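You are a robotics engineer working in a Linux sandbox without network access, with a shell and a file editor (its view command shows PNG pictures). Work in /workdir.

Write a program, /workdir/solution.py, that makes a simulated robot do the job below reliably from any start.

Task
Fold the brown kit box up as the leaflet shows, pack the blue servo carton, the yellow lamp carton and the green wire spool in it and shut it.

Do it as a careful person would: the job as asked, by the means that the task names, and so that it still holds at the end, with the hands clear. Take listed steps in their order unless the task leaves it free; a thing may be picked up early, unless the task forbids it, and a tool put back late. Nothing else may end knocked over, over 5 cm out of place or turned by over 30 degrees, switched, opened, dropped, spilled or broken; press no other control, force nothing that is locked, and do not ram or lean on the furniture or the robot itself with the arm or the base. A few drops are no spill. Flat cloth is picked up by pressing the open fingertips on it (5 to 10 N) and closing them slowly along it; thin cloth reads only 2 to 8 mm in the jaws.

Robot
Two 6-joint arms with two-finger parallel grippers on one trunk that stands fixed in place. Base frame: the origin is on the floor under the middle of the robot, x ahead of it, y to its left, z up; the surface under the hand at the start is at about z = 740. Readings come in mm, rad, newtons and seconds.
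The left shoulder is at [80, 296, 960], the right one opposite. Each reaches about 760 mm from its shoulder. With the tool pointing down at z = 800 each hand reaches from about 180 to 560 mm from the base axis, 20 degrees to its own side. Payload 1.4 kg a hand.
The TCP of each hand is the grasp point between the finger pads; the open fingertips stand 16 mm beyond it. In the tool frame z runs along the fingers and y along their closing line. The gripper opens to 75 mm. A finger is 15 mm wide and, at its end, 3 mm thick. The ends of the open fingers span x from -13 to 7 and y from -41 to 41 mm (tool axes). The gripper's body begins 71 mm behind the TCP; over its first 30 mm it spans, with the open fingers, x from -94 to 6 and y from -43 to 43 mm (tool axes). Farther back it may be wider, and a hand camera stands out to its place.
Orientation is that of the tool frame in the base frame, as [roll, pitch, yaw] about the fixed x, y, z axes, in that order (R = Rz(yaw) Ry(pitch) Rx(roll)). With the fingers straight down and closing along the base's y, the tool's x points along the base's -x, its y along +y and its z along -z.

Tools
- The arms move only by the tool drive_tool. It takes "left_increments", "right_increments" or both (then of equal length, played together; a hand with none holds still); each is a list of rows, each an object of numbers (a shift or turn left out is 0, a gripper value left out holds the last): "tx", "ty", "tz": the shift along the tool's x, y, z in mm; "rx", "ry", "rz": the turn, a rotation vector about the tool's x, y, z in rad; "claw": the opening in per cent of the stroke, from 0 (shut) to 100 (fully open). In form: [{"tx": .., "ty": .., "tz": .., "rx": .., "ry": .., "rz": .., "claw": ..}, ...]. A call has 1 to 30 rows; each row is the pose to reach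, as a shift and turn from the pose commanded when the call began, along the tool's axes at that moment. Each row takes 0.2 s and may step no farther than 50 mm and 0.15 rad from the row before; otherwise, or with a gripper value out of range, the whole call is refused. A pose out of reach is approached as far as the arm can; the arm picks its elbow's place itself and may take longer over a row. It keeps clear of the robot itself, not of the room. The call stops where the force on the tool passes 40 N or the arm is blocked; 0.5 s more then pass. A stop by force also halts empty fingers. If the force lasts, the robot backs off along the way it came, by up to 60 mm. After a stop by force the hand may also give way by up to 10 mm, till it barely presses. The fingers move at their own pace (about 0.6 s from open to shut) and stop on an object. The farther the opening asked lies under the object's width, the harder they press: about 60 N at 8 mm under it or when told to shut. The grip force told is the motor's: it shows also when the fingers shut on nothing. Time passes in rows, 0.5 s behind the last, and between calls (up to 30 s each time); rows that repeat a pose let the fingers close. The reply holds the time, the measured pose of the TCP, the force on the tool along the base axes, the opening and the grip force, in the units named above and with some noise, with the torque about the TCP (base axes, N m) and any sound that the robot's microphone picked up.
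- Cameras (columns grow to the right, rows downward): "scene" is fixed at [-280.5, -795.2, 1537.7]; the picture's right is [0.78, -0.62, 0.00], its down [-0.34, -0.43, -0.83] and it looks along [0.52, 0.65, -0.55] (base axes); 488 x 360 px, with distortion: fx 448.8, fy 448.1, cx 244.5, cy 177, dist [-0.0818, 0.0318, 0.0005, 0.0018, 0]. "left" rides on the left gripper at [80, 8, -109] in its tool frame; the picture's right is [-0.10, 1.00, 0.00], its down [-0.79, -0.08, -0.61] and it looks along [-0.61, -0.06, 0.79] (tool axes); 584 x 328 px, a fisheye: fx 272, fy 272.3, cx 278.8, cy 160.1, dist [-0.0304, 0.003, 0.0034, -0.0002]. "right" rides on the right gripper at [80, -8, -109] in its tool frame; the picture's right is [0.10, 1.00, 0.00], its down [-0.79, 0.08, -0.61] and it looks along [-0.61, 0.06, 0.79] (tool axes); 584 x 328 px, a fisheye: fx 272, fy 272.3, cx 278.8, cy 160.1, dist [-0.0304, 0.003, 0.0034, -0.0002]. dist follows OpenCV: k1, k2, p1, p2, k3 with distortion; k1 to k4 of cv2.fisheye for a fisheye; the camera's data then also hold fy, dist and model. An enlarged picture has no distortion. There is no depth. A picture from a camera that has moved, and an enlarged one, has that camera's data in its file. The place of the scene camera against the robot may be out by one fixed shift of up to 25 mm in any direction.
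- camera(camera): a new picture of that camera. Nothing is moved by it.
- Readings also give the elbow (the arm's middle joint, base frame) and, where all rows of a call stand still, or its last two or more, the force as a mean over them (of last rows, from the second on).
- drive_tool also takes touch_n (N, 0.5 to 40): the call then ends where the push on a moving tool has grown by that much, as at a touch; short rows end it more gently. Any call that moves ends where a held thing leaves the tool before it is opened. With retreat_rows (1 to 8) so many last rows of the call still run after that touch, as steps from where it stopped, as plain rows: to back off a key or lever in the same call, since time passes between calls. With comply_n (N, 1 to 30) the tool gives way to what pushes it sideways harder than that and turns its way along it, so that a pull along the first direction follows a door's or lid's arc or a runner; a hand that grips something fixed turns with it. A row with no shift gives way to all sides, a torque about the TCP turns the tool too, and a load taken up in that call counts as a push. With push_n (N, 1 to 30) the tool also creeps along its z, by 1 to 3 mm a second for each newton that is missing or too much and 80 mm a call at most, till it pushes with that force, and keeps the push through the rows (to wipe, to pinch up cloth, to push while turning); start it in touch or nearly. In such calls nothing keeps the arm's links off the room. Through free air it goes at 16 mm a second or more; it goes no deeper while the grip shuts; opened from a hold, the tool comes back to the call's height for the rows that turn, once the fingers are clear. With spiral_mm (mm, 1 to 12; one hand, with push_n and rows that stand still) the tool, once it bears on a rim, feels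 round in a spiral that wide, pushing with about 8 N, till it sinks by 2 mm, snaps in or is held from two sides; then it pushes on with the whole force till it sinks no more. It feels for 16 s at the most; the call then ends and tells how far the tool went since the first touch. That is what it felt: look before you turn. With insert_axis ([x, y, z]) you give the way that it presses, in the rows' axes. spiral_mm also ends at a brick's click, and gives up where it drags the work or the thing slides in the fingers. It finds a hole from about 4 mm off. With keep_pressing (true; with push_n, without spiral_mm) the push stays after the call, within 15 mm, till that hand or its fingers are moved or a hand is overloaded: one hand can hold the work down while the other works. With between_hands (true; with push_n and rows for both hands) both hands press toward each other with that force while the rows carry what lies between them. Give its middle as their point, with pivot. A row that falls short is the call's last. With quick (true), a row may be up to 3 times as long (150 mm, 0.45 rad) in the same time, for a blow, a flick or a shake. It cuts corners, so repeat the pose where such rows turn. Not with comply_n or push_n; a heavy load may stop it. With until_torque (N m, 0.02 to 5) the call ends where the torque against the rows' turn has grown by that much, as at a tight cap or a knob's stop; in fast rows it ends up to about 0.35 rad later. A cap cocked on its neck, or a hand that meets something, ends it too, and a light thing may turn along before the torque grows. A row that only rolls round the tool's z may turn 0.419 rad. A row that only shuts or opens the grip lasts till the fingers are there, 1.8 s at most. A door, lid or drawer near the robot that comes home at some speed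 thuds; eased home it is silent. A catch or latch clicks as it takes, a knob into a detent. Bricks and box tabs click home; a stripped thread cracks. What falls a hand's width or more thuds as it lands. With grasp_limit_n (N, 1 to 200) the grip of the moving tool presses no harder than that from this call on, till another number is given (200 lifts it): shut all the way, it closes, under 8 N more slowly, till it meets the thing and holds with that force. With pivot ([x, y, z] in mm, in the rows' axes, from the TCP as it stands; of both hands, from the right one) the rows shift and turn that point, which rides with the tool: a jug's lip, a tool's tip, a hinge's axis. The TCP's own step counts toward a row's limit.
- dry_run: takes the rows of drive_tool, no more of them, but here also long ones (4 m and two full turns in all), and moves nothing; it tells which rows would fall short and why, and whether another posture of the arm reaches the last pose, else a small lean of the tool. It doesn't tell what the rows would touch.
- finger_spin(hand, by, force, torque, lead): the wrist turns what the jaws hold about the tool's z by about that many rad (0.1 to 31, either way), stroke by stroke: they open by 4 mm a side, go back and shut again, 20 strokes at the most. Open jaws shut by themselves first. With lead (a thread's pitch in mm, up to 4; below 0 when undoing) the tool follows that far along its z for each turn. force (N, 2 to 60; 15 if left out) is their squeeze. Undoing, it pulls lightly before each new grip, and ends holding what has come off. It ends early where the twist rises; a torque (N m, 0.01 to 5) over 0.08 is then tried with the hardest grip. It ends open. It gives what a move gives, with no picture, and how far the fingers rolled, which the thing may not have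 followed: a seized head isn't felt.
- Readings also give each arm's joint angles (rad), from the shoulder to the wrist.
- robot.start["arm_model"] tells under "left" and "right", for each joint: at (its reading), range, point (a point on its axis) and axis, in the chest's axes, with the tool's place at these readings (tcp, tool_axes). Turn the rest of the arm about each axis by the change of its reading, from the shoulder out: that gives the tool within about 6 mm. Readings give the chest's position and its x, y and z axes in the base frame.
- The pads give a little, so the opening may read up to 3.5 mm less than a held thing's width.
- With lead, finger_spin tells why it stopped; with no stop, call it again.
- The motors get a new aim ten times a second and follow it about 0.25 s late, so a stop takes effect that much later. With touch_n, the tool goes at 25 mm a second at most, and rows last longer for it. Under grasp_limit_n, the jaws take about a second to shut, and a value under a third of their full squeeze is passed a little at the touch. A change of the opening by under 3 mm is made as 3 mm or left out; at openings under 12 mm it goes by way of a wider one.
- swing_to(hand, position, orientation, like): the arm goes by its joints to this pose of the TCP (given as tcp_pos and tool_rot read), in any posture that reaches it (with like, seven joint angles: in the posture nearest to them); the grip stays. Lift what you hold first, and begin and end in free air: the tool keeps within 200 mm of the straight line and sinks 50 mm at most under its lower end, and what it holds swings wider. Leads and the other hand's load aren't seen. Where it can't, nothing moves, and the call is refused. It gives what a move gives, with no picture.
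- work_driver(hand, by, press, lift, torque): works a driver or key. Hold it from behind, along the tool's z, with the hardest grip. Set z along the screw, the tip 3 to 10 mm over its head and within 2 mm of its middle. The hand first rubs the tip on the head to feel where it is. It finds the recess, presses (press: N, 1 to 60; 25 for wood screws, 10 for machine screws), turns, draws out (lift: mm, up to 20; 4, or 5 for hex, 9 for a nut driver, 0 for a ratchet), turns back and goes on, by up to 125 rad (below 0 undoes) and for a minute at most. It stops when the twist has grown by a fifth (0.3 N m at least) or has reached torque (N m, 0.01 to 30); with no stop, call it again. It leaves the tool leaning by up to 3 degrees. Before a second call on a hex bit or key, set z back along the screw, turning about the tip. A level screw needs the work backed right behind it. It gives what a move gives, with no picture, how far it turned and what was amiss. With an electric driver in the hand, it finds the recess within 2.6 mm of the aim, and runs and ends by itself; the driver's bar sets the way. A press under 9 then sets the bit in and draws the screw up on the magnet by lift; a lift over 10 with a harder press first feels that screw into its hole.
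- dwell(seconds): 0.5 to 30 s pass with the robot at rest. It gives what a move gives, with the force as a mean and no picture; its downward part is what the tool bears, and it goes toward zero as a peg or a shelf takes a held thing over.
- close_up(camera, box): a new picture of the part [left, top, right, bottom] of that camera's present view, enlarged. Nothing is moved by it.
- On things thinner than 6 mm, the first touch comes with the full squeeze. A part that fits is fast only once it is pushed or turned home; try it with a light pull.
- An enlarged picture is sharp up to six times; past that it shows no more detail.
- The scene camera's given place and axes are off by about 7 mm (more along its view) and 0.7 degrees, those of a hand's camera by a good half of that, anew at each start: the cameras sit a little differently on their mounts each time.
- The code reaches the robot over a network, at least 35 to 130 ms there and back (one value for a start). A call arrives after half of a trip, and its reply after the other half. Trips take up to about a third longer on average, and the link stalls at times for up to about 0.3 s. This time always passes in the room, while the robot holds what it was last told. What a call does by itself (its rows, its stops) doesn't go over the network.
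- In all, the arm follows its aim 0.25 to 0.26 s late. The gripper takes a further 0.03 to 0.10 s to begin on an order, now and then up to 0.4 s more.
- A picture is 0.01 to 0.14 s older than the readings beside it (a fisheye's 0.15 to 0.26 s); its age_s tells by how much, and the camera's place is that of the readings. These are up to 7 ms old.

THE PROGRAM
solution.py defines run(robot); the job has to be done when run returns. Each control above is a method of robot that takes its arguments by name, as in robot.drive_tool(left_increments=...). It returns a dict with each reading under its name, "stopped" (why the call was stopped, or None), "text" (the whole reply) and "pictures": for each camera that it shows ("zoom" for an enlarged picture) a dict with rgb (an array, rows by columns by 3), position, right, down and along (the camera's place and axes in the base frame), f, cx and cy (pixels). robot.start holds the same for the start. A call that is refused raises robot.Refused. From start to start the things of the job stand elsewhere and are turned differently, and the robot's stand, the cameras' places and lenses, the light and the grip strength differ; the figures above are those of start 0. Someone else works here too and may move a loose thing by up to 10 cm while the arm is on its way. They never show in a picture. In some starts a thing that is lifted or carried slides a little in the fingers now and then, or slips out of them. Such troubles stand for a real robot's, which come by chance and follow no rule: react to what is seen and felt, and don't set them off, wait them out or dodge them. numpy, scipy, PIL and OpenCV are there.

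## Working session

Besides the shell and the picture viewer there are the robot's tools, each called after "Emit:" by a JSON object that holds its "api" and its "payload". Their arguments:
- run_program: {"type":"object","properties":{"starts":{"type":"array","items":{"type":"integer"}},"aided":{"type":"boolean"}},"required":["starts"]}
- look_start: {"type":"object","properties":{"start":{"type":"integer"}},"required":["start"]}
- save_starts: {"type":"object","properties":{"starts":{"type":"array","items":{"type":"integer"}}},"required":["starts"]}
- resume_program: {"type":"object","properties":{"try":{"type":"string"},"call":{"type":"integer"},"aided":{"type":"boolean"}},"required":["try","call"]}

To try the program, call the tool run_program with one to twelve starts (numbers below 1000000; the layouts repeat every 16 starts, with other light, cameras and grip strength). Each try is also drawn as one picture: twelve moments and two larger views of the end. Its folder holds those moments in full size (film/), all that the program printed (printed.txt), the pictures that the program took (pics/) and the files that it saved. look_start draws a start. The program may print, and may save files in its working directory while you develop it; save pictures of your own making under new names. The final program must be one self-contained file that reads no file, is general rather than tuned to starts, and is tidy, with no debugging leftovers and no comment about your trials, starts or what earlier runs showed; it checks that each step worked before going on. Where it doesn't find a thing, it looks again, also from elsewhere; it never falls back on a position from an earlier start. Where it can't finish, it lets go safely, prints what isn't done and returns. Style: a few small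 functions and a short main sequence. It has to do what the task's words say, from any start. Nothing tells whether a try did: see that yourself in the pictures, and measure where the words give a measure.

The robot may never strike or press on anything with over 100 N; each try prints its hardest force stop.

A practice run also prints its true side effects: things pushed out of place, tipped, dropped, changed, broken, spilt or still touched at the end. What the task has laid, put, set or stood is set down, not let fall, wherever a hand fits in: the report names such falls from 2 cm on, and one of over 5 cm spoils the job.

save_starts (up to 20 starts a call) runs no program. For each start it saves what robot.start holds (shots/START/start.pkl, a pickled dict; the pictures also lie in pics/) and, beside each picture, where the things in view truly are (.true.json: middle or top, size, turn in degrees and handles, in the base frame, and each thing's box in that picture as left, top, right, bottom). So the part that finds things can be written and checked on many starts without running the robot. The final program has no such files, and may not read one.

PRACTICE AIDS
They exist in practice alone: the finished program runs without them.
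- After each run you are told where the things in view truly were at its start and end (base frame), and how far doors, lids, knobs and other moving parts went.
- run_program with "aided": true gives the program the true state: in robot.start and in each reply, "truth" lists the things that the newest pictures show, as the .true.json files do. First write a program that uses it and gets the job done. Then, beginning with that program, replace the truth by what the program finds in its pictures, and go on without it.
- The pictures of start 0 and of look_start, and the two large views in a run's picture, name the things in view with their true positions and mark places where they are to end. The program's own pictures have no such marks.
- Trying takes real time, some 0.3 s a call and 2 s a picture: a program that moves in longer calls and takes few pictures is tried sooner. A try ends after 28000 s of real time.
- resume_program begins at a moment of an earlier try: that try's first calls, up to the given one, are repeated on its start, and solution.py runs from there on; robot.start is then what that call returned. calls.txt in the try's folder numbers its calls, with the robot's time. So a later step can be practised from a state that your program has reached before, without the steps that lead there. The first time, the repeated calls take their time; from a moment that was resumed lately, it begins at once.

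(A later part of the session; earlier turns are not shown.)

```bash
cd /workdir/dev; cat p4_hand.py p7_lid.py
```

```text
# ---------------------------------------------------------------- the hands

FURNITURE = {"table": Block(np.eye(4), (-2000, -2000, 0), (2000, 2000, TABLE_Z)),
             "shelf": Block(np.eye(4), (-200, -445, 805), (162, 445, 885)),
             "left post": Block(np.eye(4), (10, 250, 885), (115, 350, 1000)),
             "right post": Block(np.eye(4), (10, -350, 885), (115, -250, 1000))}


class Trouble(Exception):
    """A move did not work, or cannot be done as things stand."""


class Stage(NamedTuple):
    """A moment in a hand's work: the box's state, the tool's pose or a choice of poses, its opening and its push."""
    box: Box
    pose: np.ndarray
    width: float = 0
    force: np.ndarray = np.zeros(3)


class Work(NamedTuple):
    """A choice of paths for a hand: their stages for a given box, what the fingers may touch, and each path's cost."""
    stages_for: Callable
    touched: list
    cost: np.ndarray

    def path(self, box, n):
        return [stage._replace(pose=stage.pose[n]) for stage in self.stages_for(box)]


def linger(rows, count):
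    return rows + rows[-1:] * count


class Hand:
    """One arm. Poses are true poses in the base frame; the readings' errors are calibrated out."""

    STIFFNESS = np.array([80.0, 80.0, 80.0, 10.0, 10.0, 10.0])
    FLEX = np.array([0, 0.0005, 0.002, 0.008, 0.008, 0])
    FRICTION = np.array([0.003, 0.006, 0.004, 0.003, 0.003, 0.004])
    MOST_YIELD = 0.29

    def __init__(self, rig, side):
        start = rig.robot.start
        self.rig, self.side, self.nominal, self.chain = rig, side, Chain(start, side), Chain(start, side)
        self.lead, self.load = np.zeros((2, 6))
        self.command = self.reading()
        self.goal, self.width, self.unsure = self.pose(), self.opening(), True
        self.mount = inv(self.reading()) @ camera_pose(start["pictures"][side])
        self.lens = start["pictures"][side]
        self.grey = table_grey(self.lens["rgb"])

    @property
    def other(self):
        return self.rig.hands[self.side == "left"]

    def pointing(self, position, tilt, roll):
        """The pose in which the fingers point down and, by the tilt, away from the arm's base."""
        away = np.asarray(position)[..., :2] - self.chain.base
        heading = np.degrees(np.arctan2(away[..., 1], away[..., 0]))
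        return frame(position, rot(Z, heading) @ rot(Y, 180 - tilt) @ rot(Z, roll))

    def reading(self):
        rotation = Rotation.from_euler("xyz", self.rig.reply[self.side + "_tool_rot"])
        return frame(self.rig.reply[self.side + "_tcp_pos"], rotation.as_matrix())

    def opening(self):
        return self.rig.reply[self.side + "_gripper_width"]

    def balls(self, pose=None):
        return self.chain.balls(self.goal if pose is None else pose, self.width)

    def torque(self):
        """What the joints press with, from how far they trail their command."""
        lag = self.nominal.solve(self.command)[0] - self.nominal.solve(self.reading())[0]
        return self.STIFFNESS * (lag - np.clip(lag, -0.008, 0.008))

    def pose(self, reading=None):
        """The true pose now, or for an earlier reading in free air."""
        reading, torque = (self.reading(), self.torque()) if reading is None else (reading, 0)
        q = self.nominal.solve(reading)[0]
        return self.chain.pose(q + self.FLEX * (self.chain.gravity(q) - torque)) @ inv(self.nominal.pose(q)) @ reading

    def command_for(self, pose):
        q = self.chain.solve(pose)[0]
        aim = q - self.FLEX * (self.chain.gravity(q) - self.load) + self.lead + self.load / self.STIFFNESS
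        return self.nominal.pose(aim) @ inv(self.chain.pose(q)) @ pose

    def plan(self, pose, width=None, force=(0, 0, 0), point=(0, 0, TIP_Z), step=20.0):
        """Commands and openings that lead to a pose in which the tool's point presses with a force.

        Each joint is led by what its friction holds it back, and by what it yields under the force."""
        width = self.width if width is None else width
        q, end = self.chain.solve(self.goal)[0], self.chain.solve(pose)[0]
        J = self.chain.jacobian(end)
        load = J.T @ np.r_[force, np.cross(pose[:3, :3] @ point, force)] / 1000
        load /= max(1, norm(J[3:] @ (load / self.STIFFNESS)) / self.MOST_YIELD)
        d, give = log6(inv(self.goal) @ pose), J @ ((load - self.load) / self.STIFFNESS)
        count = int(max((norm(d[:3]) + norm(give[:3])) / step, (norm(d[3:]) + norm(give[3:])) / min(0.125, step * 0.008),
                        abs(width - self.width) / 40)) + 1
        start, rows = (self.goal, self.load, self.width), []
        for k in np.arange(1, count + 1) / count:
            self.goal = start[0] @ exp6(d * k)
            self.load, self.width = start[1] + k * (load - start[1]), start[2] + k * (width - start[2])
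            last, q = q, self.chain.solve(self.goal)[0]
            self.lead = np.clip(self.lead + 2 * (q - last), -self.FRICTION, self.FRICTION)
            rows.append((self.command_for(self.goal), self.width))
        return rows

    def increments(self, rows):
        steps = [[*log6(inv(self.command) @ command), np.clip(width / 0.75, 0, 100)] for command, width in rows]
        self.command = rows[-1][0]
        return {self.side + "_increments": [dict(zip(("tx", "ty", "tz", "rx", "ry", "rz", "claw"), map(float, s))) for s in steps]}

    def drive(self, rows, grip=200, others=()):
        """Play the rows, along with those of the other hand; False where the robot stopped them."""
        count = max(len(rows), len(others))
        jobs = [(hand, own + own[-1:] * (count - len(own))) for hand, own in ((self, rows), (self.other, others)) if own]
        for k in range(0, count, 30):
            call = {key: value for hand, own in jobs for key, value in hand.increments(own[k:k + 30]).items()}
            self.rig.reply = self.rig.robot.drive_tool(**call, grasp_limit_n=grip)
            self.rig.clicks += "click" in self.rig.reply["text"]
            cut = [hand for hand, _ in jobs if self.rig.reply["stopped"] or f"{hand.side} hand out of reach" in self.rig.reply["text"]]
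            for hand in cut:
                hand.command, hand.load, hand.unsure = hand.reading(), np.zeros(6), True
                hand.goal = hand.pose()
            if cut:
                return False
        return True

    def shortfall(self, point):
        """The force that would take the tool's point the rest of the way to its goal."""
        J = self.chain.jacobian(self.chain.solve(self.goal)[0])
        J = J[:3] + np.cross(J[3:].T, self.goal[:3, :3] @ point).T
        return np.linalg.solve(J / self.STIFFNESS @ J.T / 1000, apply(self.goal, point) - apply(self.pose(), point))

    def move(self, *poses, grip=200, **how):
        return self.drive([row for pose in poses for row in self.plan(pose, **how)], grip)

    def swing(self, pose):
        """Go through free air by the joints; this also makes the commanded pose known."""
        self.goal, self.unsure, (self.lead, self.load) = pose, False, np.zeros((2, 6))
        self.command = self.command_for(pose)
        self.rig.reply = self.rig.robot.swing_to(hand=self.side, position=self.command[:3, 3].tolist(),
                                                 orientation=Rotation.from_matrix(self.command[:3, :3]).as_euler("xyz").tolist())

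    def clearance(self, poses, width, box, touched=()):
        """Least distance to the box and the other things; the fingers may touch the named ones."""
        balls, blocks = self.chain.balls(poses, width)[..., :-Chain.UPPER_BALLS, :], {**box.blocks(), **self.rig.things}
        near = distances(blocks.values(), balls[..., :3])
        near[..., :Chain.FINGER_BALLS, [name in touched for name in blocks]] = np.inf
        return (near.min(-1) - balls[..., 3]).min(-1)

    def shortlist(self, stages, touched, cost, least=-np.inf):
        """The paths through the stages that this arm can follow, best first, and their ease: 1 is easy, 0 is at a limit.

        Their ease less their cost is above the least."""
        q, room = self.chain.solve(np.stack([stage.pose for stage in stages], 1))
        ease = np.minimum(np.minimum(room / 0.3, (2.55 - q[..., 2]) / 0.4).min(-1), 1)
        ease[abs(np.diff(q, axis=1)).max((1, 2)) > 2] = 0
        order = np.argsort(cost - ease + self.rig.random.uniform(0, 0.1, len(ease)))
        floor = np.maximum(0, least + cost)
        order, found = order[(ease > floor)[order]], np.zeros(0, int)
        while len(order) and len(found) < 150:
            some, order = order[:200], order[200:]
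            for box, poses, width, force in stages:
                if not len(some):
                    break
                ease[some] = np.minimum(ease[some], self.clearance(poses[some], width, box, touched) / 6)
                some = some[(ease > floor)[some] & ((force[2] > -8) | (self.rig.inland(poses[some, :3, 3]) > 45))]
            found = np.r_[found, some]
        found = found[np.argsort((cost - ease)[found])]
        return found, ease[found]

    def route(self, pose, width):
        """Poses along a way by the joints that keeps clear of everything; two bends in it are tried here and there."""
        start, end = self.chain.solve(self.goal)[0], self.chain.solve(pose)[0]
        avoid, random = self.other.balls(), self.rig.random
        bends, best = np.linspace(start, end, 5)[[1, 3]], (np.inf, None)
        for trial in range(300):
            tried = bends + (trial > 0) * random.normal(0, random.choice((0.05, 0.15, 0.35)), (2, 6)) * random.permutation((trial % 2, 1))[:, None]
            stops = [start, *np.clip(tried, self.chain.low + 0.08, self.chain.high - 0.08), end]
            T = np.concatenate([[self.goal], *map(self.chain.sweep, stops, stops[1:])])
            free = np.minimum(self.clearance(T, width, self.rig.box), gap(self.chain.balls(T, width), avoid) - 20)
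            steps = np.arange(len(T))
            lack = np.minimum(25, np.minimum(free[0] + 2 * steps, free[-1] + 2 * steps[::-1]) - 4) - free
            if lack.clip(0).sum() + len(T) / 2 < best[0]:
                bends, best = tried, (lack.clip(0).sum() + len(T) / 2, lack.max(), [*T[1:-1], pose])
            if best[1] <= 0:
                break
        return best[2] if best[1] < 15 else None

    def travel(self, pose, width=None, first=False):
        """Go to a pose by a free way. An idle other hand makes room for that, unless this one has to go first."""
        for step in (41, 41, 20, 10):
            width = self.width if width is None else width
            way = self.route(pose, width)
            if way is None and not first and not self.other.load.any():
                self.other.park(True)
            elif way and self.move(*way, width=width, step=step):
                return self.swing(pose) if self.unsure else None
        raise Trouble(f"no free way for the {self.side} hand")

    def park(self, first=False):
        homes = self.pointing(np.array([(250, 400, 1000), (250, 320, 1010), (270, 240, 1020)]) * (1, -self.chain.sign, 1), 0, 0)
        home = homes[self.clearance(homes, 75, self.rig.box).clip(max=35).argmax()]
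        if norm(log6(inv(self.goal) @ home)) > 1:
            self.travel(home, first=first)

    def let_go(self):
        """If the hand is at something, open it a little and draw it back along its fingers."""
        self.command, self.load, self.unsure = self.reading(), np.zeros(6), True
        self.goal, self.width = self.pose(), self.opening()
        if self.clearance(self.goal, self.width, self.rig.box) < 8:
            self.drive(linger(self.plan(self.goal, min(self.width + 20, 75)), 2))
            self.move(frame(20 * Z) @ self.goal @ frame(-45 * Z))

    def sight(self, pose):
        return Sight(self.lens, pose @ self.mount, np.vstack([self.balls(pose), self.other.balls()]))

    def view(self):
        self.rig.reply = self.rig.robot.dwell(seconds=0.5)
        picture, pose = self.rig.robot.camera(camera=self.side)["pictures"][self.side], self.pose()
        return View(picture, pose @ self.mount, np.vstack([self.balls(pose), self.other.balls()]), self.grey)


class Rig:
    """The robot, its last readings, and what is known of the box, the table and the things on it."""

    def __init__(self, robot):
        self.robot, self.reply, self.random = robot, robot.start, np.random.default_rng(0)
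        self.box, self.doubt = Box(np.eye(4)), dict.fromkeys(CREASES, 0.0)
        self.things, self.edge, self.clicks = dict(FURNITURE), np.eye(4), 0
        self.hands = [Hand(self, "left"), Hand(self, "right")]

    def inland(self, points):
        """How far beyond the table's near edge the points lie."""
        return apply(inv(self.edge), points)[..., 0]


# ---------------------------------------------------------------- the lid

BACK = ("back wall", "lid", "lid flap")


def raise_lid(rig):
    """Slip the shut fingers under the flap and push the lid and the back wall up."""
    print('RAISE LID')
    along, tilt, lean, side = grid((-30, 0, 30), (46, 52, 58), np.arange(-40, 41, 5), (1, -1))
    turns = rot(X, -tilt) @ rot(Y, lean) @ rot(Z, 90 + 90 * side) @ DOWN
    tips = np.c_[low_corner(turns), 0 * side, 0 * side + TIP_Z]

    def stages_for(box):
        stages = []
        for wall, lid, spot, under, force in ((0, 0, 212, -10, 0), (0, 0, 184, -7.5, 0), (5, 3, 172, 2, 0.3), (10, 14, 160, 4, 0.5), (12, 30, 135, 4, 0.7),
                                              (12, 43, 90, 4, 0.7), (12, 52, 45, 4, 0.7), (14, 52, 8, 4, 1), (32, 40, 6, 4, 3), (52, 34, 6, 4, 4),
                                              (72, 32, 6, 4, 4.5), (91, 32, 6, 4, 6)):
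            bent = box.folded({"back wall": wall, "lid": lid})
            tip = apply(inv(box.pose) @ bent.frame("lid"), (spot, 0, -under))
            poses = box.pose @ frame(tip + np.multiply.outer(along, X), turns) @ frame(-tips)
            stages.append(Stage(bent, poses, 0, force * bent.frame("lid", lid * (spot > 20))[:3, 2]))
        return from_above(stages)

    work = Work(stages_for, ["table", *BACK], abs(lean) / 80 + abs(along) / 150 + abs(tilt - 55) / 40)
    hand, stages, _ = take_places(rig, work, holding(rig, (-50, -55), (50, 0)), STATIONS["back wall"])
    bend(hand, stages, 3)
    rig.reply = rig.robot.dwell(seconds=6)
    trace(hand, 'held')
    leave(hand, frame(rig.box.pose[:3, :3] @ (0, 130, 10)) @ hand.goal)
    review(hand, {"back wall": 43, "lid": 23})


def lowering():
    """The work of the hand behind the lid: one finger pushes it over near its hinge, the other comes to rest on the back wall."""
    along, lean, side = grid((-30, 0, 30), np.arange(-30, 31, 5), (1, -1))

    def stages_for(box):
        wall, lid, stages = box.angles["back wall"], box.angles["lid"], []
        for angles, off, tilt, width, force in (((wall, lid), 45, 58, 10, 0), ((wall, lid), 12, 58, 10, 0), ((wall / 2 + 45, lid + 8), 0, 55, 20, 1.5),
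                                                ((90, lid + 16), 0, 50, 36, 3.5), ((90, lid / 2 + 36), 0, 47, 38, 4.5),
                                                ((90, 52), 0, 45, 38, 5), ((90, 62), 0, 45, 38, 5.5)):
            bent = box.folded(dict(zip(BACK, angles)))
            turns = rot(X, -tilt) @ rot(Y, lean) @ rot(Z, 90 + 90 * side) @ DOWN
            tips = np.c_[low_corner(turns), side * (width / 2 + 1.5), 0 * side + TIP_Z]
            tip = apply(inv(box.pose) @ bent.frame("lid"), (30, 0, -CARD / 2)) + off * Y
            poses = box.pose @ frame(tip + np.multiply.outer(along, X), turns) @ frame(-tips)
            stages.append(Stage(bent, poses, width, force * bent.frame("lid")[:3, 2]))
        return stages

    return Work(stages_for, BACK, abs(lean) / 60 + abs(along) / 150)


def tucking():
    """The work of the hand in front: it holds the front wall down, straddles the flap's crease, leads the flap in and presses the lid."""
    along, lean, side = grid((-30, 0, 30), np.arange(-35, 36, 5), (1, -1))

    def stages_for(box):
        flap = box.angles["lid flap"]

        def stage(state, tip, tilt, width, force=(0, 0, 0)):
            turns = rot(X, tilt) @ rot(Y, lean) @ rot(Z, 90 + 90 * side) @ DOWN
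            tips = np.c_[low_corner(turns), -side * (width / 2 + 1), 0 * side + TIP_Z]
            return Stage(state, box.pose @ frame(np.add(tip, np.multiply.outer(along, X)), turns) @ frame(-tips), width, box.pose[:3, :3] @ force)

        def straddle(lid, angle, loose=0, tilt=None, down=1):
            bent = box.folded(dict(zip(BACK, (90, lid, angle))))
            panels = [inv(box.pose) @ bent.frame(name) for name in BACK[1:]]
            top, front = apply(panels[0], (131, 0, -CARD / 2)), apply(panels[1], (24, 0, -CARD / 2))
            _, y, z = top - front
            force = -0.11 * (angle - flap) * panels[0][:3, 0] * (tilt is None) - down * Z
            return stage(bent, top, np.degrees(np.arctan2(z, y)) if tilt is None else tilt, np.hypot(y, z) + loose, force)

        closing, tucked, shut = (box.folded(dict(zip(BACK, angles))) for angles in ((90, 50), (90, 80, 95), (90, 90, 90)))
        return [stage(box, (0, -78, 121), 30, 0), stage(closing, (0, -78, 53), 30, 0, HOLD), stage(closing, (0, -110, 75), 30, 0),
                stage(closing, (0, -100, 170), 15, 10), stage(closing, (0, -10, 175), 5, 46), straddle(52, flap, 4, 5, 0), straddle(62, flap, 2, 5),
                straddle(65, flap + 14), straddle(67, flap / 2 + 60), straddle(69, 105), straddle(74, 105), straddle(80, 104),
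                stage(tucked, (0, -70, 112), 30, 36), stage(tucked, (0, -50, 95), 10, 0), stage(tucked, (0, -50, 70), 10, 0, -2 * Z),
                stage(shut, (0, -50, 51), 10, 0, -3 * Z)]

    return Work(stages_for, [*FRONT, "lid", "lid flap"], abs(lean) / 70 + abs(along) / 150)


def shut_lid(rig):
    """Push the lid over till its wings are inside, tuck the flap in and press the lid home."""
    print('SHUT')
    hand, stages, tuck = take_places(rig, lowering(), tucking(), STATIONS["lid"])
    helper, behind = hand.other, rig.box.pose[:3, :3] @ (0, -2, -5)
    bend(hand, stages, 3)
    helper.drive(helper.plan(helper.goal) + [row for stage in tuck[:3] for row in helper.plan(stage.pose, stage.width)])
    bend(helper, tuck[3:-4], 4, behind, 1, 16)
    bend(helper, tuck[-4:], 8, behind, 1)
    rig.reply = rig.robot.dwell(seconds=4)
    trace(helper, 'pressed')
    hand.move(hand.goal, hand.goal @ frame(-60 * Z))
    helper.move(helper.goal, frame(70 * Z) @ helper.goal)
    rig.box = rig.box.folded({"back wall": 89, "lid flap": 88})
    review(helper, {"lid": 91})
```

```bash
cd /workdir/dev; cat p5_see.py
```

```text
# ---------------------------------------------------------------- views

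def table_grey(rgb):
    """The colour cast of a camera, from the bright and dull parts of its picture."""
    pixels = rgb.reshape(-1, 3) + 1.0
    light = pixels.mean(1)
    grey = np.median(pixels[(light > np.median(light)) & (pixels[:, 0] < 1.35 * pixels[:, 2]) & (pixels.max(1) < 248)], 0)
    return grey / grey.mean()


def parts_with(mask, seeds):
    """The connected parts of a mask that hold a seed."""
    _, labels = cv2.connectedComponents(mask.astype(np.uint8))
    return np.isin(labels, labels[seeds & mask])


SHELF_BALLS = np.c_[(*grid((120, 70, 10), np.arange(-405, 406, 27), 845, 50),)]


class Sight:
    """A camera at a pose, and the part of its picture that the shelf and the balls of the arms leave clear."""

    def __init__(self, picture, camera, arms):
        self.picture, self.camera = picture, camera
        self.clear = np.pad(np.ones(np.subtract(picture["rgb"].shape[:2], 8), np.uint8), 4)
        balls = np.vstack([arms, SHELF_BALLS])
        centres = apply(inv(camera), balls[:, :3])
        far = norm(centres, axis=1)
        circles = np.c_[project(picture, centres), 1.1 * picture["f"] * np.arcsin(np.minimum(balls[:, 3] / far, 1))]
        for x, y, radius in circles[(far > balls[:, 3] + 25) & (centres[:, 2] > 0.15 * far)].round().astype(int).tolist():
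            cv2.circle(self.clear, (x, y), radius, 0, -1)

    def pixels(self, points):
        return project(self.picture, apply(inv(self.camera), points))

    def read(self, image, points):
        """The image's values at points in the room; zero where these do not show."""
        local = apply(inv(self.camera), points)
        x, y = np.moveaxis(np.clip(project(self.picture, local) + 0.5, 0, np.subtract(image.shape[::-1], 1)).astype(int), -1, 0)
        return image[y, x] * self.clear[y, x] * (local[..., 2] > 0.5 * norm(local, axis=-1))

    def shows(self, points):
        return self.read(self.clear, points) > 0


class View(Sight):
    """A picture, sorted by colours."""

    def __init__(self, picture, camera, arms, grey):
        super().__init__(picture, camera, arms)
        red, green, blue = cv2.split(cv2.GaussianBlur((picture["rgb"] / grey).astype(np.float32), (0, 0), 0.7) + 3)
        self.light, self.warmth = (red + green + blue) / 3, red - blue
        warm, lush, lit = np.log(red / blue), np.log(green / red), self.light > 22
        yellowish = lit & (warm > 0.13) & (abs(red - green - 0.2 * self.warmth) < 0.15 * self.warmth + 1)
        self.colours = {"brown": lit & (warm > 0.17) & (lush < -0.24 * warm) & (lush > -0.55 * warm),
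                        "yellow": parts_with(yellowish, (warm > 0.9) & (lush > -0.2 * warm)),
                        "blue": lit & (warm < -0.17) & (blue > 1.05 * green),
                        "green": lit & (lush > 0.24) & (green > 1.08 * blue),
                        "white": (self.light > 0.5 * np.percentile(self.light, 88)) & (abs(warm) < 0.17) & (lush < 0.045)}
        self.card = cv2.GaussianBlur(self.colours["brown"] - 1.0 * self.colours["white"], (0, 0), 1.5)


def search(rig, score, around, spread, count):
    """The pose on the table that scores best, by trials spread about a pose and then ever closer round the best ones."""
    x = rig.random.uniform(-1, 1, (count, 3)) * spread
    for share in 1.5 / count ** (1 / 3) * 0.55 ** np.arange(7):
        best = x[np.argsort(-score(around @ level(*x.T)))[:30]]
        x = np.vstack([best, *(best + rig.random.normal(0, share, (15, *best.shape)) * spread)])
    return around @ level(*best[0])


def locate(rig, views, points, weights, around, spread):
    """Where a thing stands whose points of weight 1 are brown and those of weight -1 white; None if it does not show."""
    def score(poses):
        return sum(view.read(view.card, apply(poses, points)) for view in views) @ weights

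    pose = search(rig, score, around, spread, int(np.clip(np.prod(spread) / 2000, 1000, 1.2e6 / len(points))))
    seen = sum(view.shows(apply(pose, points)) for view in views) @ abs(weights)
    return pose if seen > 0.2 * abs(weights).sum() and score(pose) > 0.45 * seen else None


# ---------------------------------------------------------------- seeing the box

def edge_samples():
    """Points along all the panels' outlines: the panel's number, the point and the outline's direction in its frame."""
    rows = [(k, a + t * (b - a), unit(b - a)) for k, outline in enumerate(OUTLINES.values())
            for a, b in zip(outline, np.roll(outline, -1, 0)) for t in np.arange(3, norm(b - a) - 1, 6) / norm(b - a)]
    return map(np.array, zip(*rows))


def hangs_on(panel, crease):
    return panel is not None and (panel == crease or hangs_on(PANELS[panel][0], crease))


EDGE_PANEL, EDGE_POINT, EDGE_WAY = edge_samples()
HANGS_ON = np.array([[hangs_on(panel, crease) for crease in CREASES] for panel in PANELS])
STENCILS = np.array([cv2.fillPoly(np.zeros((220, 280), np.uint8), [(outline[:, :2] + 110).round().astype(int)], 1)
                     for outline in OUTLINES.values()])
POSE_DOUBT, CAMERA_DOUBT, UNSEEN = (3.0, 3.0, 1.0), (1.0, 1.0, 1.0, 0.3, 0.3, 0.3), 15.0


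def surface(box, step):
    """Points spread over all the box's panels, in its own frame."""
    points = []
    for name, stencil in zip(PANELS, STENCILS):
        y, x = step * np.array(np.nonzero(stencil[5::step, 5::step])) - 105
        points.append(apply(inv(box.pose) @ box.frame(name), np.c_[x, y, 0 * x]))
    return np.vstack(points)


def locate_box(rig, views, box, spread):
    points = surface(box, 21)
    return locate(rig, views, points, np.ones(len(points)), box.pose, spread)


def first_hit(frames, eye, points):
    """The panel that each ray from the eye through the points meets first, or -1, and how far behind its point."""
    local = inv(frames)
    origin, rays = apply(local, eye)[:, None], unit(points - eye) @ np.swapaxes(local[:, :3, :3], 1, 2)
    far = -origin[..., 2] / (rays[..., 2] + 1e-9)
    x, y = np.moveaxis(np.clip(origin[..., :2] + far[..., None] * rays[..., :2] + 110.5, 0, (279, 219)).astype(int), -1, 0)
    far = np.where((far > 0) & (STENCILS[np.arange(len(frames))[:, None], y, x] > 0), far, np.inf)
    return np.where(far.min(0) < np.inf, far.argmin(0), -1), far.min(0) - norm(points - eye, axis=-1)


def visible_edges(sight, box):
    """The box's edges that show: their panels, points, directions across them, a pixel's size there, whether card
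    lies behind, and how far they shift with the box's pose, its creases and the camera's pose."""
    frames, eye = np.array([*box.frames.values()]), sight.camera[:3, 3]
    own = frames[EDGE_PANEL]
    points, along = ((own[:, :3, :3] @ v[..., None])[..., 0] for v in (EDGE_POINT, EDGE_WAY))
    normal, ray = own[:, :3, 2], points + own[:, :3, 3] - eye
    outward = np.cross(along, normal)
    points = eye + ray - CARD / 2 * normal * np.sign(dot(normal, ray) * dot(outward, ray))[:, None]
    across, size = unit(np.cross(along, ray)), norm(ray, axis=1) / sight.picture["f"]
    across *= np.sign(dot(across, outward))[:, None]
    inner, depth = first_hit(frames, eye, points - across * (2.5 * size + CARD / 2 * abs(dot(across, normal)))[:, None])
    outer, behind = first_hit(frames, eye, points + across * (2.5 * size + 1)[:, None])
    contrast = (outer < 0) | (behind * abs(dot(unit(ray), frames[outer, :3, 2])) > 7)
    seen = ((inner == EDGE_PANEL) | (depth > 8)) & contrast & sight.shows(points) & (abs(dot(along, unit(ray))) < 0.93)
    points, across = points[seen], across[seen]

    def turning(pivots, axes):
        return np.radians(np.einsum("npk,pk->np", np.cross(points[:, None] - pivots, across[:, None]), axes))

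    shift = np.c_[across @ box.pose[:3, :2], turning(box.pose[None, :3, 3], Z[None]),
                  turning(frames[1:, :3, 3], -frames[1:, :3, 1]) * HANGS_ON[EDGE_PANEL[seen]],
                  -across @ sight.camera[:3, :3], -turning(eye[None], sight.camera[:3, :3].T)]
    return EDGE_PANEL[seen], points, across, size[seen], outer[seen] >= 0, shift


def edge_noise(size, on_card):
    return 0.4 + size * (0.4 + 0.5 * on_card)


def edge_offsets(view, points, across, size, on_card, spread):
    """How far across from each point the picture shows an edge, or nan; the spread tells how far off it may be."""
    reach = np.ceil(min(30, 2 + 2.5 * np.max(spread / size, initial=0)))
    steps = np.arange(-reach, reach + 0.1, 0.5) * size[:, None]
    pixels = view.pixels(points[:, None] + steps[..., None] * across[:, None])
    light, warmth = sample(view.light, pixels), sample(view.warmth, pixels)
    fall = np.where(on_card[:, None], abs(light[:, :-4] - light[:, 4:]), warmth[:, :-4] - warmth[:, 4:])
    a, b, c, steps = fall[:, :-2], fall[:, 1:-1], fall[:, 2:], steps[:, 3:-3]
    strength = b / (np.minimum(light[:, :-6], light[:, 6:]) + 10) / (1 + on_card[:, None])
    merit = (b >= a) * (b > c) * (strength > 0.055) * np.sqrt(strength.clip(0, 0.25)) * np.exp(-0.5 * (steps / spread[:, None]) ** 2)
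    best = np.arange(len(points)), merit.argmax(1)
    offsets = steps[best] + size / 4 * ((a - c) / np.minimum(a - 2 * b + c, -1e-6))[best]
    return np.where(merit[best] > 0.01, offsets, np.nan)


class Fit(NamedTuple):
    """A box fitted to a picture, with the camera's pose, the covariance that is left, and each panel's edge points that match and miss."""
    box: Box
    camera: np.ndarray
    covariance: np.ndarray
    matches: np.ndarray
    misses: np.ndarray

    @property
    def merit(self):
        return sum(self.matches - 0.6 * self.misses)

    def beats(self, count, ratio):
        return sum(self.matches) > max(count, ratio * sum(self.misses))


def fit_box(view, box, doubt, used=np.ones(len(PANELS), bool), shares=(0.7, 0.45, 0.25, 0.12, 0.06, 0.03, 0)):
    """Fit the box's pose, its creases and the camera's pose to the edges in a view. The doubt tells how far off
    each of them may be, in mm and degrees, and the shares how much of that each round searches."""
    view, camera, x = copy(view), view.camera, 0 * doubt
    for share in shares:
        view.camera, fitted = camera @ exp6(np.r_[x[-6:-3], np.radians(x[-3:])]), box.changed(x[:-6])
        panels, points, across, size, on_card, shift = visible_edges(view, fitted)
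        noise, vague = edge_noise(size, on_card), share * norm(shift * doubt, axis=1)
        offsets = edge_offsets(view, points, across, size, on_card, np.hypot(vague, 2 * noise))
        wanted, step = np.nan_to_num(offsets), 0 * x
        for scale in (1, 0.5, 0.3, 0.3):
            weights = (np.isfinite(offsets) & used[panels]) / (np.hypot(noise, scale * vague) ** 2 + (wanted - shift @ step) ** 2) / 3
            information = shift.T @ (weights[:, None] * shift) + np.diag(doubt ** -2.0)
            step = np.linalg.solve(information, shift.T @ (weights * wanted) - x / doubt ** 2)
        x = x + step
    matched = abs(offsets - shift @ step) < 1.2 * noise
    return Fit(box.changed(x[:-6]), camera @ exp6(np.r_[x[-6:-3], np.radians(x[-3:])]), inv(information),
               *(np.bincount(panels[some], minlength=len(PANELS)) for some in (matched, ~matched)))


def doubts(rig):
    """How far off the box's pose, its creases and a camera's pose may be. While a crease is in doubt, so is the pose."""
    creases = np.maximum([rig.doubt[name] for name in CREASES], 1.0)
    return np.r_[np.array(POSE_DOUBT) * (3 if creases.max() > 10 else 1), creases, CAMERA_DOUBT]


def agreement(view, box):
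    """How well the box's edges lie on those of the picture."""
    _, points, across, size, on_card, _ = visible_edges(view, box)
    near = 1.5 * edge_noise(size, on_card)
    return np.where(abs(edge_offsets(view, points, across, size, on_card, near)) < near, 1, -0.6).sum()


def best_fit(view, box, doubt):
    """Fit the box; a crease that may be far off is first left out of it, then tried at all its angles."""
    view, vague, angles = copy(view), doubt[3:-6] > 10, np.arange(-20, 161, 3.0)
    first = fit_box(view, box, doubt, ~HANGS_ON[:, vague].any(1))
    if not vague.any():
        return first
    view.camera, found = first.camera, first.box
    for name in np.array(CREASES)[vague]:
        scores = [agreement(view, found.folded({name: angle})) - min(abs(angle - box.angles[name]) / 5, 5) for angle in angles]
        found = found.folded({name: angles[np.argmax(scores)]})
    return max(fit_box(view, found, doubt, shares=(0.3, 0.15, 0.07, 0.03, 0)), fit_box(view, box, doubt), key=lambda fit: fit.merit)


def make_out(rig, view):
    """The best fit of the box to a view, where it was or else where it has got to."""
    fit = best_fit(view, rig.box, doubts(rig))
    pose = None if fit.beats(40, 4) else locate_box(rig, [view], rig.box, (120, 120, 40))
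    if pose is None:
        return fit
    moved = best_fit(view, rig.box.at(pose), np.r_[9, 9, 3, doubts(rig)[3:]])
    return moved if moved.beats(40, 1.5) and moved.merit > fit.merit + 15 else fit


def doubts_left(rig, fit):
    """How far off each crease may still be after a fit."""
    amiss = (fit.misses > 1.5 * fit.matches + 4)[1:]
    unproven = (doubts(rig)[3:-6] > 10) & (fit.matches @ HANGS_ON < np.maximum(8, 1.5 * fit.misses @ HANGS_ON))
    return dict(zip(CREASES, np.where(amiss | unproven, UNSEEN, np.sqrt(np.diag(fit.covariance)[3:-6]))))


def observe(hand):
    """Look from where the hand is and correct what is known of the box; True if the view showed it well."""
    rig, view = hand.rig, hand.view()
    fit = make_out(rig, view)
    log_view(hand, view, fit)
    if not fit.beats(40, 1.2):
        return False
    rig.doubt = doubts_left(rig, fit)
    rig.box = fit.box.folded({name: rig.box.angles[name] for name in CREASES if rig.doubt[name] > 10})
    return True


def confirm(hand):
    """Look once more before touching the box, which someone may have moved."""
    planned = hand.rig.box.pose
    observe(hand)
    off = log6(inv(planned) @ hand.rig.box.pose)
    if norm(off[:2]) > 15 or abs(off[5]) > 0.09:
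        raise Trouble("the box is not where it was")


def information(sight, box):
    """How much a view would tell of the box's pose, its creases and the camera's pose."""
    *_, size, on_card, shift = visible_edges(sight, box)
    shift = shift / (edge_noise(size, on_card) * (2 + on_card))[:, None]
    return shift.T @ shift


def viewpoints(hand, targets, near, far, margin):
    """Free poses from which the hand's camera looks at one of the targets, and their joint angles."""
    random, count = hand.rig.random, 1200
    targets = random.choice(targets, count)
    turns = rot(random.normal(size=(count, 3)), random.uniform(0, 35, count)) @ hand.pointing(targets, *random.uniform((-15, -120), (55, 120), (count, 2)).T)[:, :3, :3]
    poses = frame(targets, turns) @ frame(-apply(hand.mount, np.outer(random.uniform(near, far, count), (0, -0.28, 0.96))))
    q, room = hand.chain.solve(poses)
    poses = poses[(room > 0.15) & (q[:, 2] < 2.4)]
    poses = poses[np.minimum(hand.clearance(poses, hand.width, hand.rig.box), gap(hand.chain.balls(poses, hand.width), hand.other.balls()) - 25) > margin]
    return poses, hand.chain.solve(poses)[0]


def inspect(hand, *names):
    """Look at the box from the best places until its pose and the named creases are known well."""
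    rig, chosen = hand.rig, [0, 1, 2, *(3 + CREASES.index(name) for name in names)]

    def doubt_left(pose):
        left = np.diag(inv(information(hand.sight(pose), rig.box) + np.diag(doubts(rig) ** -2.0)))
        return left[chosen].sum() ** 0.5

    for attempt in range(6):
        if attempt:
            hand = hand.other if attempt % 2 == 0 else hand
            hand.other.park()
            rig.doubt.update({name: UNSEEN + 4 * attempt for name in names if rig.doubt[name] > 7})
        targets = [apply(rig.box.frame(name), np.mean(BOUNDS[name], 0)) for name in ("base", *names)]
        poses, q = viewpoints(hand, targets, 190, 340, 25)
        way = abs(q - hand.chain.solve(hand.goal)[0]).max(-1)
        options = [(doubt_left(poses[n]) + 0.4 * way[n], n) for n in np.flatnonzero(way > 0.3 * (attempt > 0))[:50]]
        if options:
            hand.travel(poses[min(options)[1]])
            if observe(hand) and all(rig.doubt[name] < 4.5 + 0.5 * attempt for name in names):
                return
    raise Trouble("the box cannot be made out")


def review(hand, angles):
    """Note the angles that a move should have left, and look how they are."""
    rig = hand.rig
    rig.box, rig.doubt = rig.box.folded(angles), {name: UNSEEN if name in angles else max(rig.doubt[name], 3) for name in CREASES}
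    inspect(hand, *angles)
```

```bash
cd /workdir/dev; cat p8_pack.py p9_main.py x_common.py x24.py x25.py mk.sh; ls /workdir /workdir/dev | head -150
```

```text
# ---------------------------------------------------------------- the items

SLOTS = {"blue servo carton": (-42, 40, 0), "yellow lamp carton": (38, 38, 0), "green wire spool": (0, -26, 0)}


def footprint(name):
    length, width, _ = ITEMS[name]
    return coloured_rims(name) * (1 / 0.83 if "spool" in name else 1, 1 / 0.83 if "spool" in name else 1, 1)


def leeway(rig, name, poses):
    """How far an item at these poses keeps from the box's walls and from where its wings and its flap come down."""
    x, y, _ = np.moveaxis(apply(inv(rig.box.pose) @ poses, footprint(name)), -1, 0)
    return np.minimum(83 - abs(x), np.minimum(y + 66, 77 - y)).min(-1)


def packed(rig, name):
    return name in ITEMS and leeway(rig, name, rig.things[name].pose) > 0


def look_for(hand, name):
    """Find an item from where the hand is, or else from elsewhere; True if the hand could stay."""
    rig, views = hand.rig, [hand.view()]
    log_view(hand, views[0], None)
    note_item(rig, name, seek(rig, name, lambda views: find_item(rig, name, views[-1:]), views))
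    return len(views) == 1


def grasps(rig, name):
    """Tool poses in an item's frame as the open jaws come to it and once they have squared it up, the turn that it makes, and the cost."""
    carton = "carton" in name
    skew, tilt, lean = rig.random.uniform(-1, 1, (3, 6000)) * [[32 if carton else 180], [46], [14 if carton else 6]]
    middle = frame(np.outer(10 + abs(tilt) / 15 + abs(lean) / 3, Z))
    square = frame(rotation=rot(Y, tilt) @ rot(Z, rig.random.choice((0, 180), len(tilt))) @ DOWN) @ frame((1, 0, -10))
    return middle @ frame(rotation=rot(Z, skew) @ rot(X, lean)) @ square, middle @ square, skew, abs(tilt) / 60 + abs(lean) / 25 + carton * abs(skew) / 40


def best_transfer(hand, name, spots, judge):
    """The merit, the grasp and the poses along the table by which a hand best takes an item to one of the spots."""
    rig, start, width = hand.rig, hand.rig.things[name].pose, ITEMS[name][1]
    taken, held, skew, cost = grasps(rig, name)
    picks = [Stage(rig.box, frame(height * Z) @ start @ taken, min(width + 26, 72)) for height in (70, 0)]
    found, ease = hand.shortlist(picks, [name, "table", "base"], cost)
    if not len(found):
        return -np.inf, hand, None, None
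    k = rig.random.integers(len(found), size=len(spots))
    n, turn = found[k], rig.random.uniform(-150, 150, len(spots))
    first = np.c_[np.tile(start[:2, 3], (len(n), 1)), yaw_of(start) + skew[n]]
    way = level(*np.moveaxis(np.linspace(first, np.c_[spots, first[:, 2] + turn], 7), -1, 0), start[2, 3])
    others = [block for other, block in rig.things.items() if other in ITEMS and other != name]
    crowded = (12 - distances(others, apply(way[-1], footprint(name))).min((-1, -2))).clip(0)
    cost = judge(way[-1]) + cost[n] + 1 - ease[k] + abs(turn) / 500 + np.where(crowded < 7, crowded / 10, np.inf)
    n, way, cost = n[cost < np.inf], way[:, cost < np.inf], cost[cost < np.inf]
    stages = [Stage(rig.box, frame(62 * Z) @ poses @ held[n], width) for poses in way] + [Stage(rig.box, way[-1] @ held[n], width + 14)]
    found, ease = hand.shortlist(stages, [name, "table", "base"], cost)
    return (ease[0] - cost[found[0]], hand, taken[n[found[0]]], way[:, found[0]] @ held[n[found[0]]]) if len(found) else (-np.inf, hand, None, None)


def transfer(rig, name, spots, judge):
    """Pick an item up, carry it low and set it down at one of the spots; the judge gives their cost. False if no hand can."""
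    merit, hand, grasp, way = max((best_transfer(hand, name, spots, judge) for hand in rig.hands), key=lambda option: option[0])
    print('TRANSFER', name, round(merit, 2), hand.side, grasp is not None and (grasp[:3, 2].round(2).tolist(), where(way[-1])))
    if grasp is None:
        return False
    planned, width = rig.things[name].pose, ITEMS[name][1]
    hand.other.park()
    hand.travel(frame(70 * Z) @ planned @ grasp, 75)
    stayed, seen = look_for(hand, name), rig.things[name].pose
    shift, turn = (seen - planned)[:3, 3], ((yaw_of(seen) - yaw_of(planned) + 90) % 180 - 90) * ("carton" in name)
    if not stayed or norm(shift) > 15 or abs(turn) > 12:
        return True
    grasp = frame(shift) @ planned @ level(0, 0, turn) @ grasp
    hand.drive(hand.plan(frame(40 * Z) @ grasp, min(width + 26, 72)) + hand.plan(grasp, step=10))
    hand.drive(linger(hand.plan(grasp, 0), 7), 20)
    trace(hand, f'grasped {TRUE.get(name)}')
    lifts = np.where(minimum_filter1d(hand.clearance(frame(28 * Z) @ way, width, rig.box, [name, "table"]), 3) > 40, 28, 62)
    if abs(hand.opening() - width) > 7 or not hand.move(frame(lifts[0] * Z) @ grasp, *frame(np.outer(lifts, Z)) @ way, grip=20):
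        hand.let_go()
        look_for(hand, name)
        return True
    hand.drive(hand.plan(frame(12 * Z) @ way[-1]) + linger(hand.plan(way[-1], step=5), 1), 20)
    trace(hand, f'set {TRUE.get(name)}')
    note_item(rig, name, level(*way[-1, :2, 3], yaw_of(way[-1] @ inv(way[0]) @ planned), planned[2, 3]))
    hand.drive(linger(hand.plan(way[-1], width + 14), 2) + hand.plan(frame(75 * Z) @ way[-1]) + hand.plan(hand.goal, 75))
    look_for(hand, name)
    return True


def set_on_table(rig, name, cost_of):
    """Set an item down on a free spot of the table."""
    def judge(poses):
        points = poses[:, :3, 3]
        blocks = [block for other, block in {**rig.things, **rig.box.blocks()}.items() if other not in (name, "table")]
        free = np.minimum(distances(blocks, points + 10 * Z).min(-1), rig.inland(points) + 15)
        return np.where(free > 65, cost_of(points[:, :2]) + (100 - free).clip(0) / 100, np.inf)

    if not transfer(rig, name, rig.random.uniform((220, -450), (650, 450), (6000, 2)), judge):
        raise Trouble(f"the {name} is out of reach")


def put_aside(rig, name, station):
    set_on_table(rig, name, lambda spots: (380 - np.minimum(norm(spots - station[:2], axis=1), norm(spots - rig.box.pose[:2, 3], axis=1))).clip(0) / 100)


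def pack(rig, name):
    """Put an item into its corner of the box; one that lies badly for that is first fetched to the hand in front of the box."""
    def judge(poses):
        room, later = leeway(rig, name, poses), [slot for other, slot in slots.items() if other != name and not packed(rig, other)]
        spare = distances([Block(pose, *rig.things[name][1:]) for pose in poses], np.array([*later, 1e4 * X]))
        return np.where(room > 6, (12 - room).clip(0) / 15 + (46 - spare).clip(0).sum(0) / 20, np.inf)

    slots = {item: apply(rig.box.pose, slot) for item, slot in SLOTS.items()}
    packer = min((hand.chain.base for hand in rig.hands), key=lambda base: base @ rig.box.pose[:2, 1])
    if not transfer(rig, name, slots[name][:2] + rig.random.normal(0, 14, (5000, 2)), judge):
        set_on_table(rig, name, lambda spots: abs(norm(spots - packer, axis=1) - 380) / 100)


# ---------------------------------------------------------------- the job

EARS = ("left back ear", "right front ear", "right back ear", "left front ear")


def until(rig, goal, done, move, tries):
    """Repeat a move till the goal is seen to be reached; after a trouble, let go and look at the box afresh."""
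    troubles = 0
    for _ in range(tries):
        if done():
            return
        try:
            move()
        except (Trouble, rig.robot.Refused) as trouble:
            troubles += 1
            print('TROUBLE', trouble)
            if troubles > 3:
                raise Trouble(f"{goal} ({trouble})") from trouble
            for hand in rig.hands:
                hand.let_go()
            rig.doubt = {name: max(doubt, 8) for name, doubt in rig.doubt.items()}
            inspect(rig.hands[troubles % 2])
    if not done():
        raise Trouble(goal)


def fold(rig, name, least, move, *how, tries=5):
    """Repeat a move till a crease stays folded by the least angle."""
    until(rig, f"folding the {name}", lambda: rig.box.angles[name] >= least, lambda: move(rig, *how), tries)


def folded(rig, names):
    return sum(rig.box.angles[name] for name in names)


def fold_sides(rig):
    for name in SIDES:
        fold(rig, name, RAISED + 1, pry, name, tries=8)
        fold(rig, name, 45, turn_up, name)
        fold(rig, name, 80, push_side, name, 147)
    mark(rig, 'sides')


def fold_ears(rig):
    """The inner wall's edge is lifted off the table first, since the ears would stand in the way of that."""
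    until(rig, "lifting the inner wall", lambda: folded(rig, FRONT) > 20, lambda: pry(rig, "inner wall"), 8)
    for name in EARS:
        fold(rig, name, 85, push_ear, name)
    for name in SIDES:
        fold(rig, name, 82, push_side, name, 95)
    mark(rig, 'ears')


def fold_front(rig):
    def attempt():
        fold_ears(rig)
        roll_front(rig)

    until(rig, "locking the front wall", lambda: folded(rig, FRONT) > 250, attempt, 5)
    seat_front(rig)
    mark(rig, 'front')


def fold_lid(rig):
    until(rig, "lifting the lid flap", lambda: folded(rig, BACK) > 26, lambda: pry(rig, "lid flap"), 8)
    fold(rig, "back wall", 33, raise_lid)
    mark(rig, 'raised')
    for name in ("right lid wing", "left lid wing"):
        fold(rig, name, 78, twist, name, 154)
        fold(rig, name, 92, squeeze, name)
    fold(rig, "lid flap", 45, twist, "lid flap", 108)
    mark(rig, 'wings')


def fill(rig):
    arrange(rig, lowering(), tucking(), STATIONS["lid"])
    for name in ITEMS:
        until(rig, f"packing the {name}", lambda: packed(rig, name), lambda: pack(rig, name), 7)
    mark(rig, 'packed')


def shut(rig):
    fold(rig, "lid", 82, shut_lid)

import pickle, time, os
np.set_printoptions(precision=1,suppress=True,linewidth=200)
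LOG=[]; TRUE={}; TRACE=[]
def truth(rig):
    r=rig.reply
    for t in r.get('truth',[]):
        n=t['name'][14:] or 'base'
        if t['name'].startswith('brown kit box') and n in PANELS:
            if 'moves' in t: TRUE[n]=t['now']
            if n=='base': TRUE['pose']=frame([t['centre'][0],t['centre'][1],740],rot(Z,t['yaw']))
        elif t['name'] in ITEMS and 'centre' in t: TRUE[t['name']]=(t['centre'],t['yaw'],t['tilt'])
    if 'pose' not in TRUE: return rig.box
    b=Box(TRUE['pose'],{k:v for k,v in TRUE.items() if k in PANELS})
    pts=[(apply(inv(b.pose)@b.frame(n),(BOUNDS[n][0]+BOUNDS[n][1])/2),t['centre']) for t in r.get('truth',[]) for n in [t['name'][14:]] if t['name'].startswith('brown kit box') and n in ('lid','lid flap','inner wall','front wall','back wall') and 'centre' in t]
    num=den=0
    for p,c in pts:
        d=apply(inv(b.pose),c); num+=p[0]*d[1]-p[1]*d[0]; den+=p[:2]@p[:2]
    b.pose=b.pose@frame(rotation=rot(Z,np.degrees(num/(den+100**2))))
    return b
SHORT={''.join(w[0] for w in k.split()):k for k in PANELS}
def show(b): return ' '.join(f'{s}{b.angles[k]:.0f}' for s,k in SHORT.items() if abs(b.angles[k])>2.5)
def where(T): return '(%.0f,%.0f,%.0f)'%(*T[:2,3],yaw_of(T)%360)
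def rig_axes(h): return h.rig.box.pose[:3,:3]
def differ(a,b,least=2.5): return ' '.join(f'{s}{a.angles[k]:.0f}' for s,k in SHORT.items() if abs(a.angles[k]-b.angles[k])>least)
def trace(h,tag):
    r=h.rig.reply
    if 'truth' in r: print('     .',tag,f"w{h.opening():.0f}"*(h.opening()>1),(r['stopped'] or '')[:30],differ(truth(h.rig),h.rig.box))
def log_view(hand,view,fit):
    rig=hand.rig; t=truth(rig); pic=dict(view.picture); pic['rgb']=cv2.imencode('.jpg',pic['rgb'],[1,97])[1]
    LOG.append(dict(side=hand.side,pic=pic,pose=hand.pose(),reading=hand.reading(),mount=hand.mount,grey=hand.grey,true=(t.pose,t.angles),prior=(rig.box.pose,rig.box.angles),doubt=dict(rig.doubt),clock=rig.reply['clock'],
        fit=fit and (fit.box.pose,fit.box.angles,fit.camera),balls=[h.chain.balls(h.pose(),h.opening()) for h in rig.hands]))
    bad=fit and fit.misses>1.5*fit.matches+4
    if fit: print(f'    see{len(LOG)-1} {hand.side[0]} t{rig.reply["clock"]:.0f} {sum(fit.matches)}/{sum(fit.misses)}',where(fit.box.pose),differ(fit.box,rig.box),'| true',where(t.pose),differ(t,fit.box,3.5),'| amiss'*any(bad),*[s for s,b in zip(SHORT,bad) if b])
    else: print(f'    see{len(LOG)-1} nothing')
def save_state(rig,name='state.pkl'):
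    d={k:v for k,v in rig.__dict__.items() if k not in('robot','hands','box','reply')}; d['things']={k:tuple(v) for k,v in rig.things.items()}
    pickle.dump(([{k:v for k,v in h.__dict__.items() if k not in('rig','chain','nominal')} for h in rig.hands],(rig.box.pose,rig.box.angles),[h.chain.__dict__ for h in rig.hands],d,TRUE),open(name,'wb'))
def mark(rig,tag):
    rig.reply=rig.robot.dwell(seconds=.55); save_state(rig,tag+'.pkl'); print('MARK',tag,round(rig.reply['clock'],1),where(rig.box.pose),show(rig.box))
def load_state(robot,path):
    ds,B,cs,d,T=pickle.load(open('/workdir/runs/'+path,'rb')); rig=Rig.__new__(Rig); rig.robot=robot; rig.hands=[]
    rig.reply=robot.dwell(seconds=.5)
    for e,c in zip(ds,cs):
        h=Hand.__new__(Hand); h.__dict__.update(e); h.rig=rig; h.chain=Chain.__new__(Chain); h.chain.__dict__.update(c); h.nominal=copy(h.chain); h.nominal.offsets=np.zeros(6); h.nominal.stand=np.eye(4); rig.hands.append(h)
    rig.__dict__.update(d); TRUE.update(T); rig.box=Box(*B); rig.things={k:Block(*v) for k,v in rig.things.items()}
    RIG[:]=[rig]; return rig
RIG=[]
def new_rig(robot):
    RIG[:]=[Rig(robot)]; return RIG[0]
def run(robot):
    try: main(Spy(robot))
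    except Trouble as e: print('TROUBLE',e)
    finally:
        pickle.dump(LOG,open('log.pkl','wb'))
        if RIG: mark(RIG[0],'end')
class Spy:
    """prints what the robot says beyond its readings"""
    def __init__(s,robot): s.r=robot; s.start=robot.start; s.Refused=robot.Refused
    def __getattr__(s,name):
        f=getattr(s.r,name)
        def g(**k):
            r=f(**k)
            if name in('drive_tool','swing_to'):
                odd=[l for l in r['text'].split('\n') if l.strip() and not l.startswith(('clock','left_','right_','chest','truth','stops so far')) and 'joints allow' not in l]
                if odd: print('  SAYS',r['clock'],' | '.join(odd)[:200])
            return r
        return g
_out=open('dev.txt','w',buffering=1) if '/workdir/dev' not in os.getcwd() else None
_print=print
def print(*a,**k): _print(*a,**k,file=_out)
def main(robot):
    rig=new_rig(robot); survey(rig); print('edge',where(rig.edge)); mark(rig,'surveyed')
    for step in (fold_sides,fold_front,fold_lid,fill,shut): step(rig)
    for hand in rig.hands: hand.park()
    print('DONE',show(truth(rig)))
def main(robot):
    t=robot.start['clock']
    path={762:'059_start10/pried.pkl',707:'059_start3/pried.pkl',1106:'059_start0/wings.pkl'}[int(t)]
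    rig=load_state(robot,path)
    if 'pried' in path:
        roll_front(rig); print('after roll',show(truth(rig)))
        if rig.box.angles['front wall']>75: seat_front(rig)
    else:
        for name in ("left lid wing","right lid wing"): fold(rig,name,92,squeeze,name,tries=2)
        mark(rig,'squeezed'); fill(rig); shut_lid(rig)
    print('DONE',show(truth(rig)))
#!/bin/sh
cd /workdir/dev; cat p1_geom.py p2_cam.py p3_box.py p4_hand.py p5_see.py p5_survey.py p6_fold.py p7_lid.py p8_pack.py p9_main.py > lib2.py; cat lib2.py x_common.py $1 > ../solution.py; python3 -m py_compile ../solution.py
/workdir:
__pycache__
an1.py
dev
geo0.py
mont.py
pics
rect0.py
runs
shots
solution.py
start0
v

/workdir/dev:
a.out
an10.py
an11.py
an12.py
an13.py
an14.py
an15.py
an2.py
an20.py
an21.py
an22.py
an23.py
an24.py
an25.py
an26.py
an27.py
an28.py
an29.py
an3.py
an30.py
an31.py
an32.py
an33.py
an34.py
an35.py
an4.py
an5.py
an6.py
an7.py
an8.py
an9.py
b.out
build.sh
cal0.pkl
cal1.pkl
cal_057_start1.pkl
cal_057_start13.pkl
cal_057_start4.pkl
cal_057_start6.pkl
call.sh
dv.sh
e1.py
ed.py
fake.py
last.sh
layouts.py
leaflets.pkl
lib.py
lib2.py
lid.sh
logs.py
mk.sh
o1.txt
o2.txt
old_p4_055.py
old_p4_058.py
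old_p4_hand.py
old_p5_a.py
old_p6_048.py
old_p6_055.py
old_p6_058.py
old_p6_059.py
old_p6_060.py
old_p6_block.py
old_p6_pad.py
old_p6_pry.py
old_p7_055.py
old_p7_058.py
old_p7_060.py
old_p9_060.py
old_see_058.py
old_see_059.py
old_survey_058.py
old_x_common.py
outline.pkl
p1_geom.py
p2_cam.py
p3_box.py
p4_hand.py
p5_see.py
p5_survey.py
p6_fold.py
p7_lid.py
p8_pack.py
p9_main.py
sim.py
sim_0.pkl
sim_0.txt
sim_1.pkl
sim_1.txt
sim_10.pkl
sim_10.txt
sim_11.pkl
sim_11.txt
sim_12.pkl
sim_12.txt
sim_13.pkl
sim_13.txt
sim_14.pkl
sim_14.txt
sim_15.pkl
sim_15.txt
sim_2.pkl
sim_2.txt
sim_3.pkl
sim_3.txt
sim_4.pkl
sim_4.txt
sim_5.pkl
sim_5.txt
sim_6.pkl
sim_6.txt
sim_7.pkl
sim_7.txt
sim_8.pkl
sim_8.txt
sim_9.pkl
sim_9.txt
t1.py
t10.py
t11.py
t12.py
t13.py
t14.py
t15.py
t16.py
t17.py
t18.py
t19.py
t2.py
t20.py
t21.out
t21.py
t22.py
```

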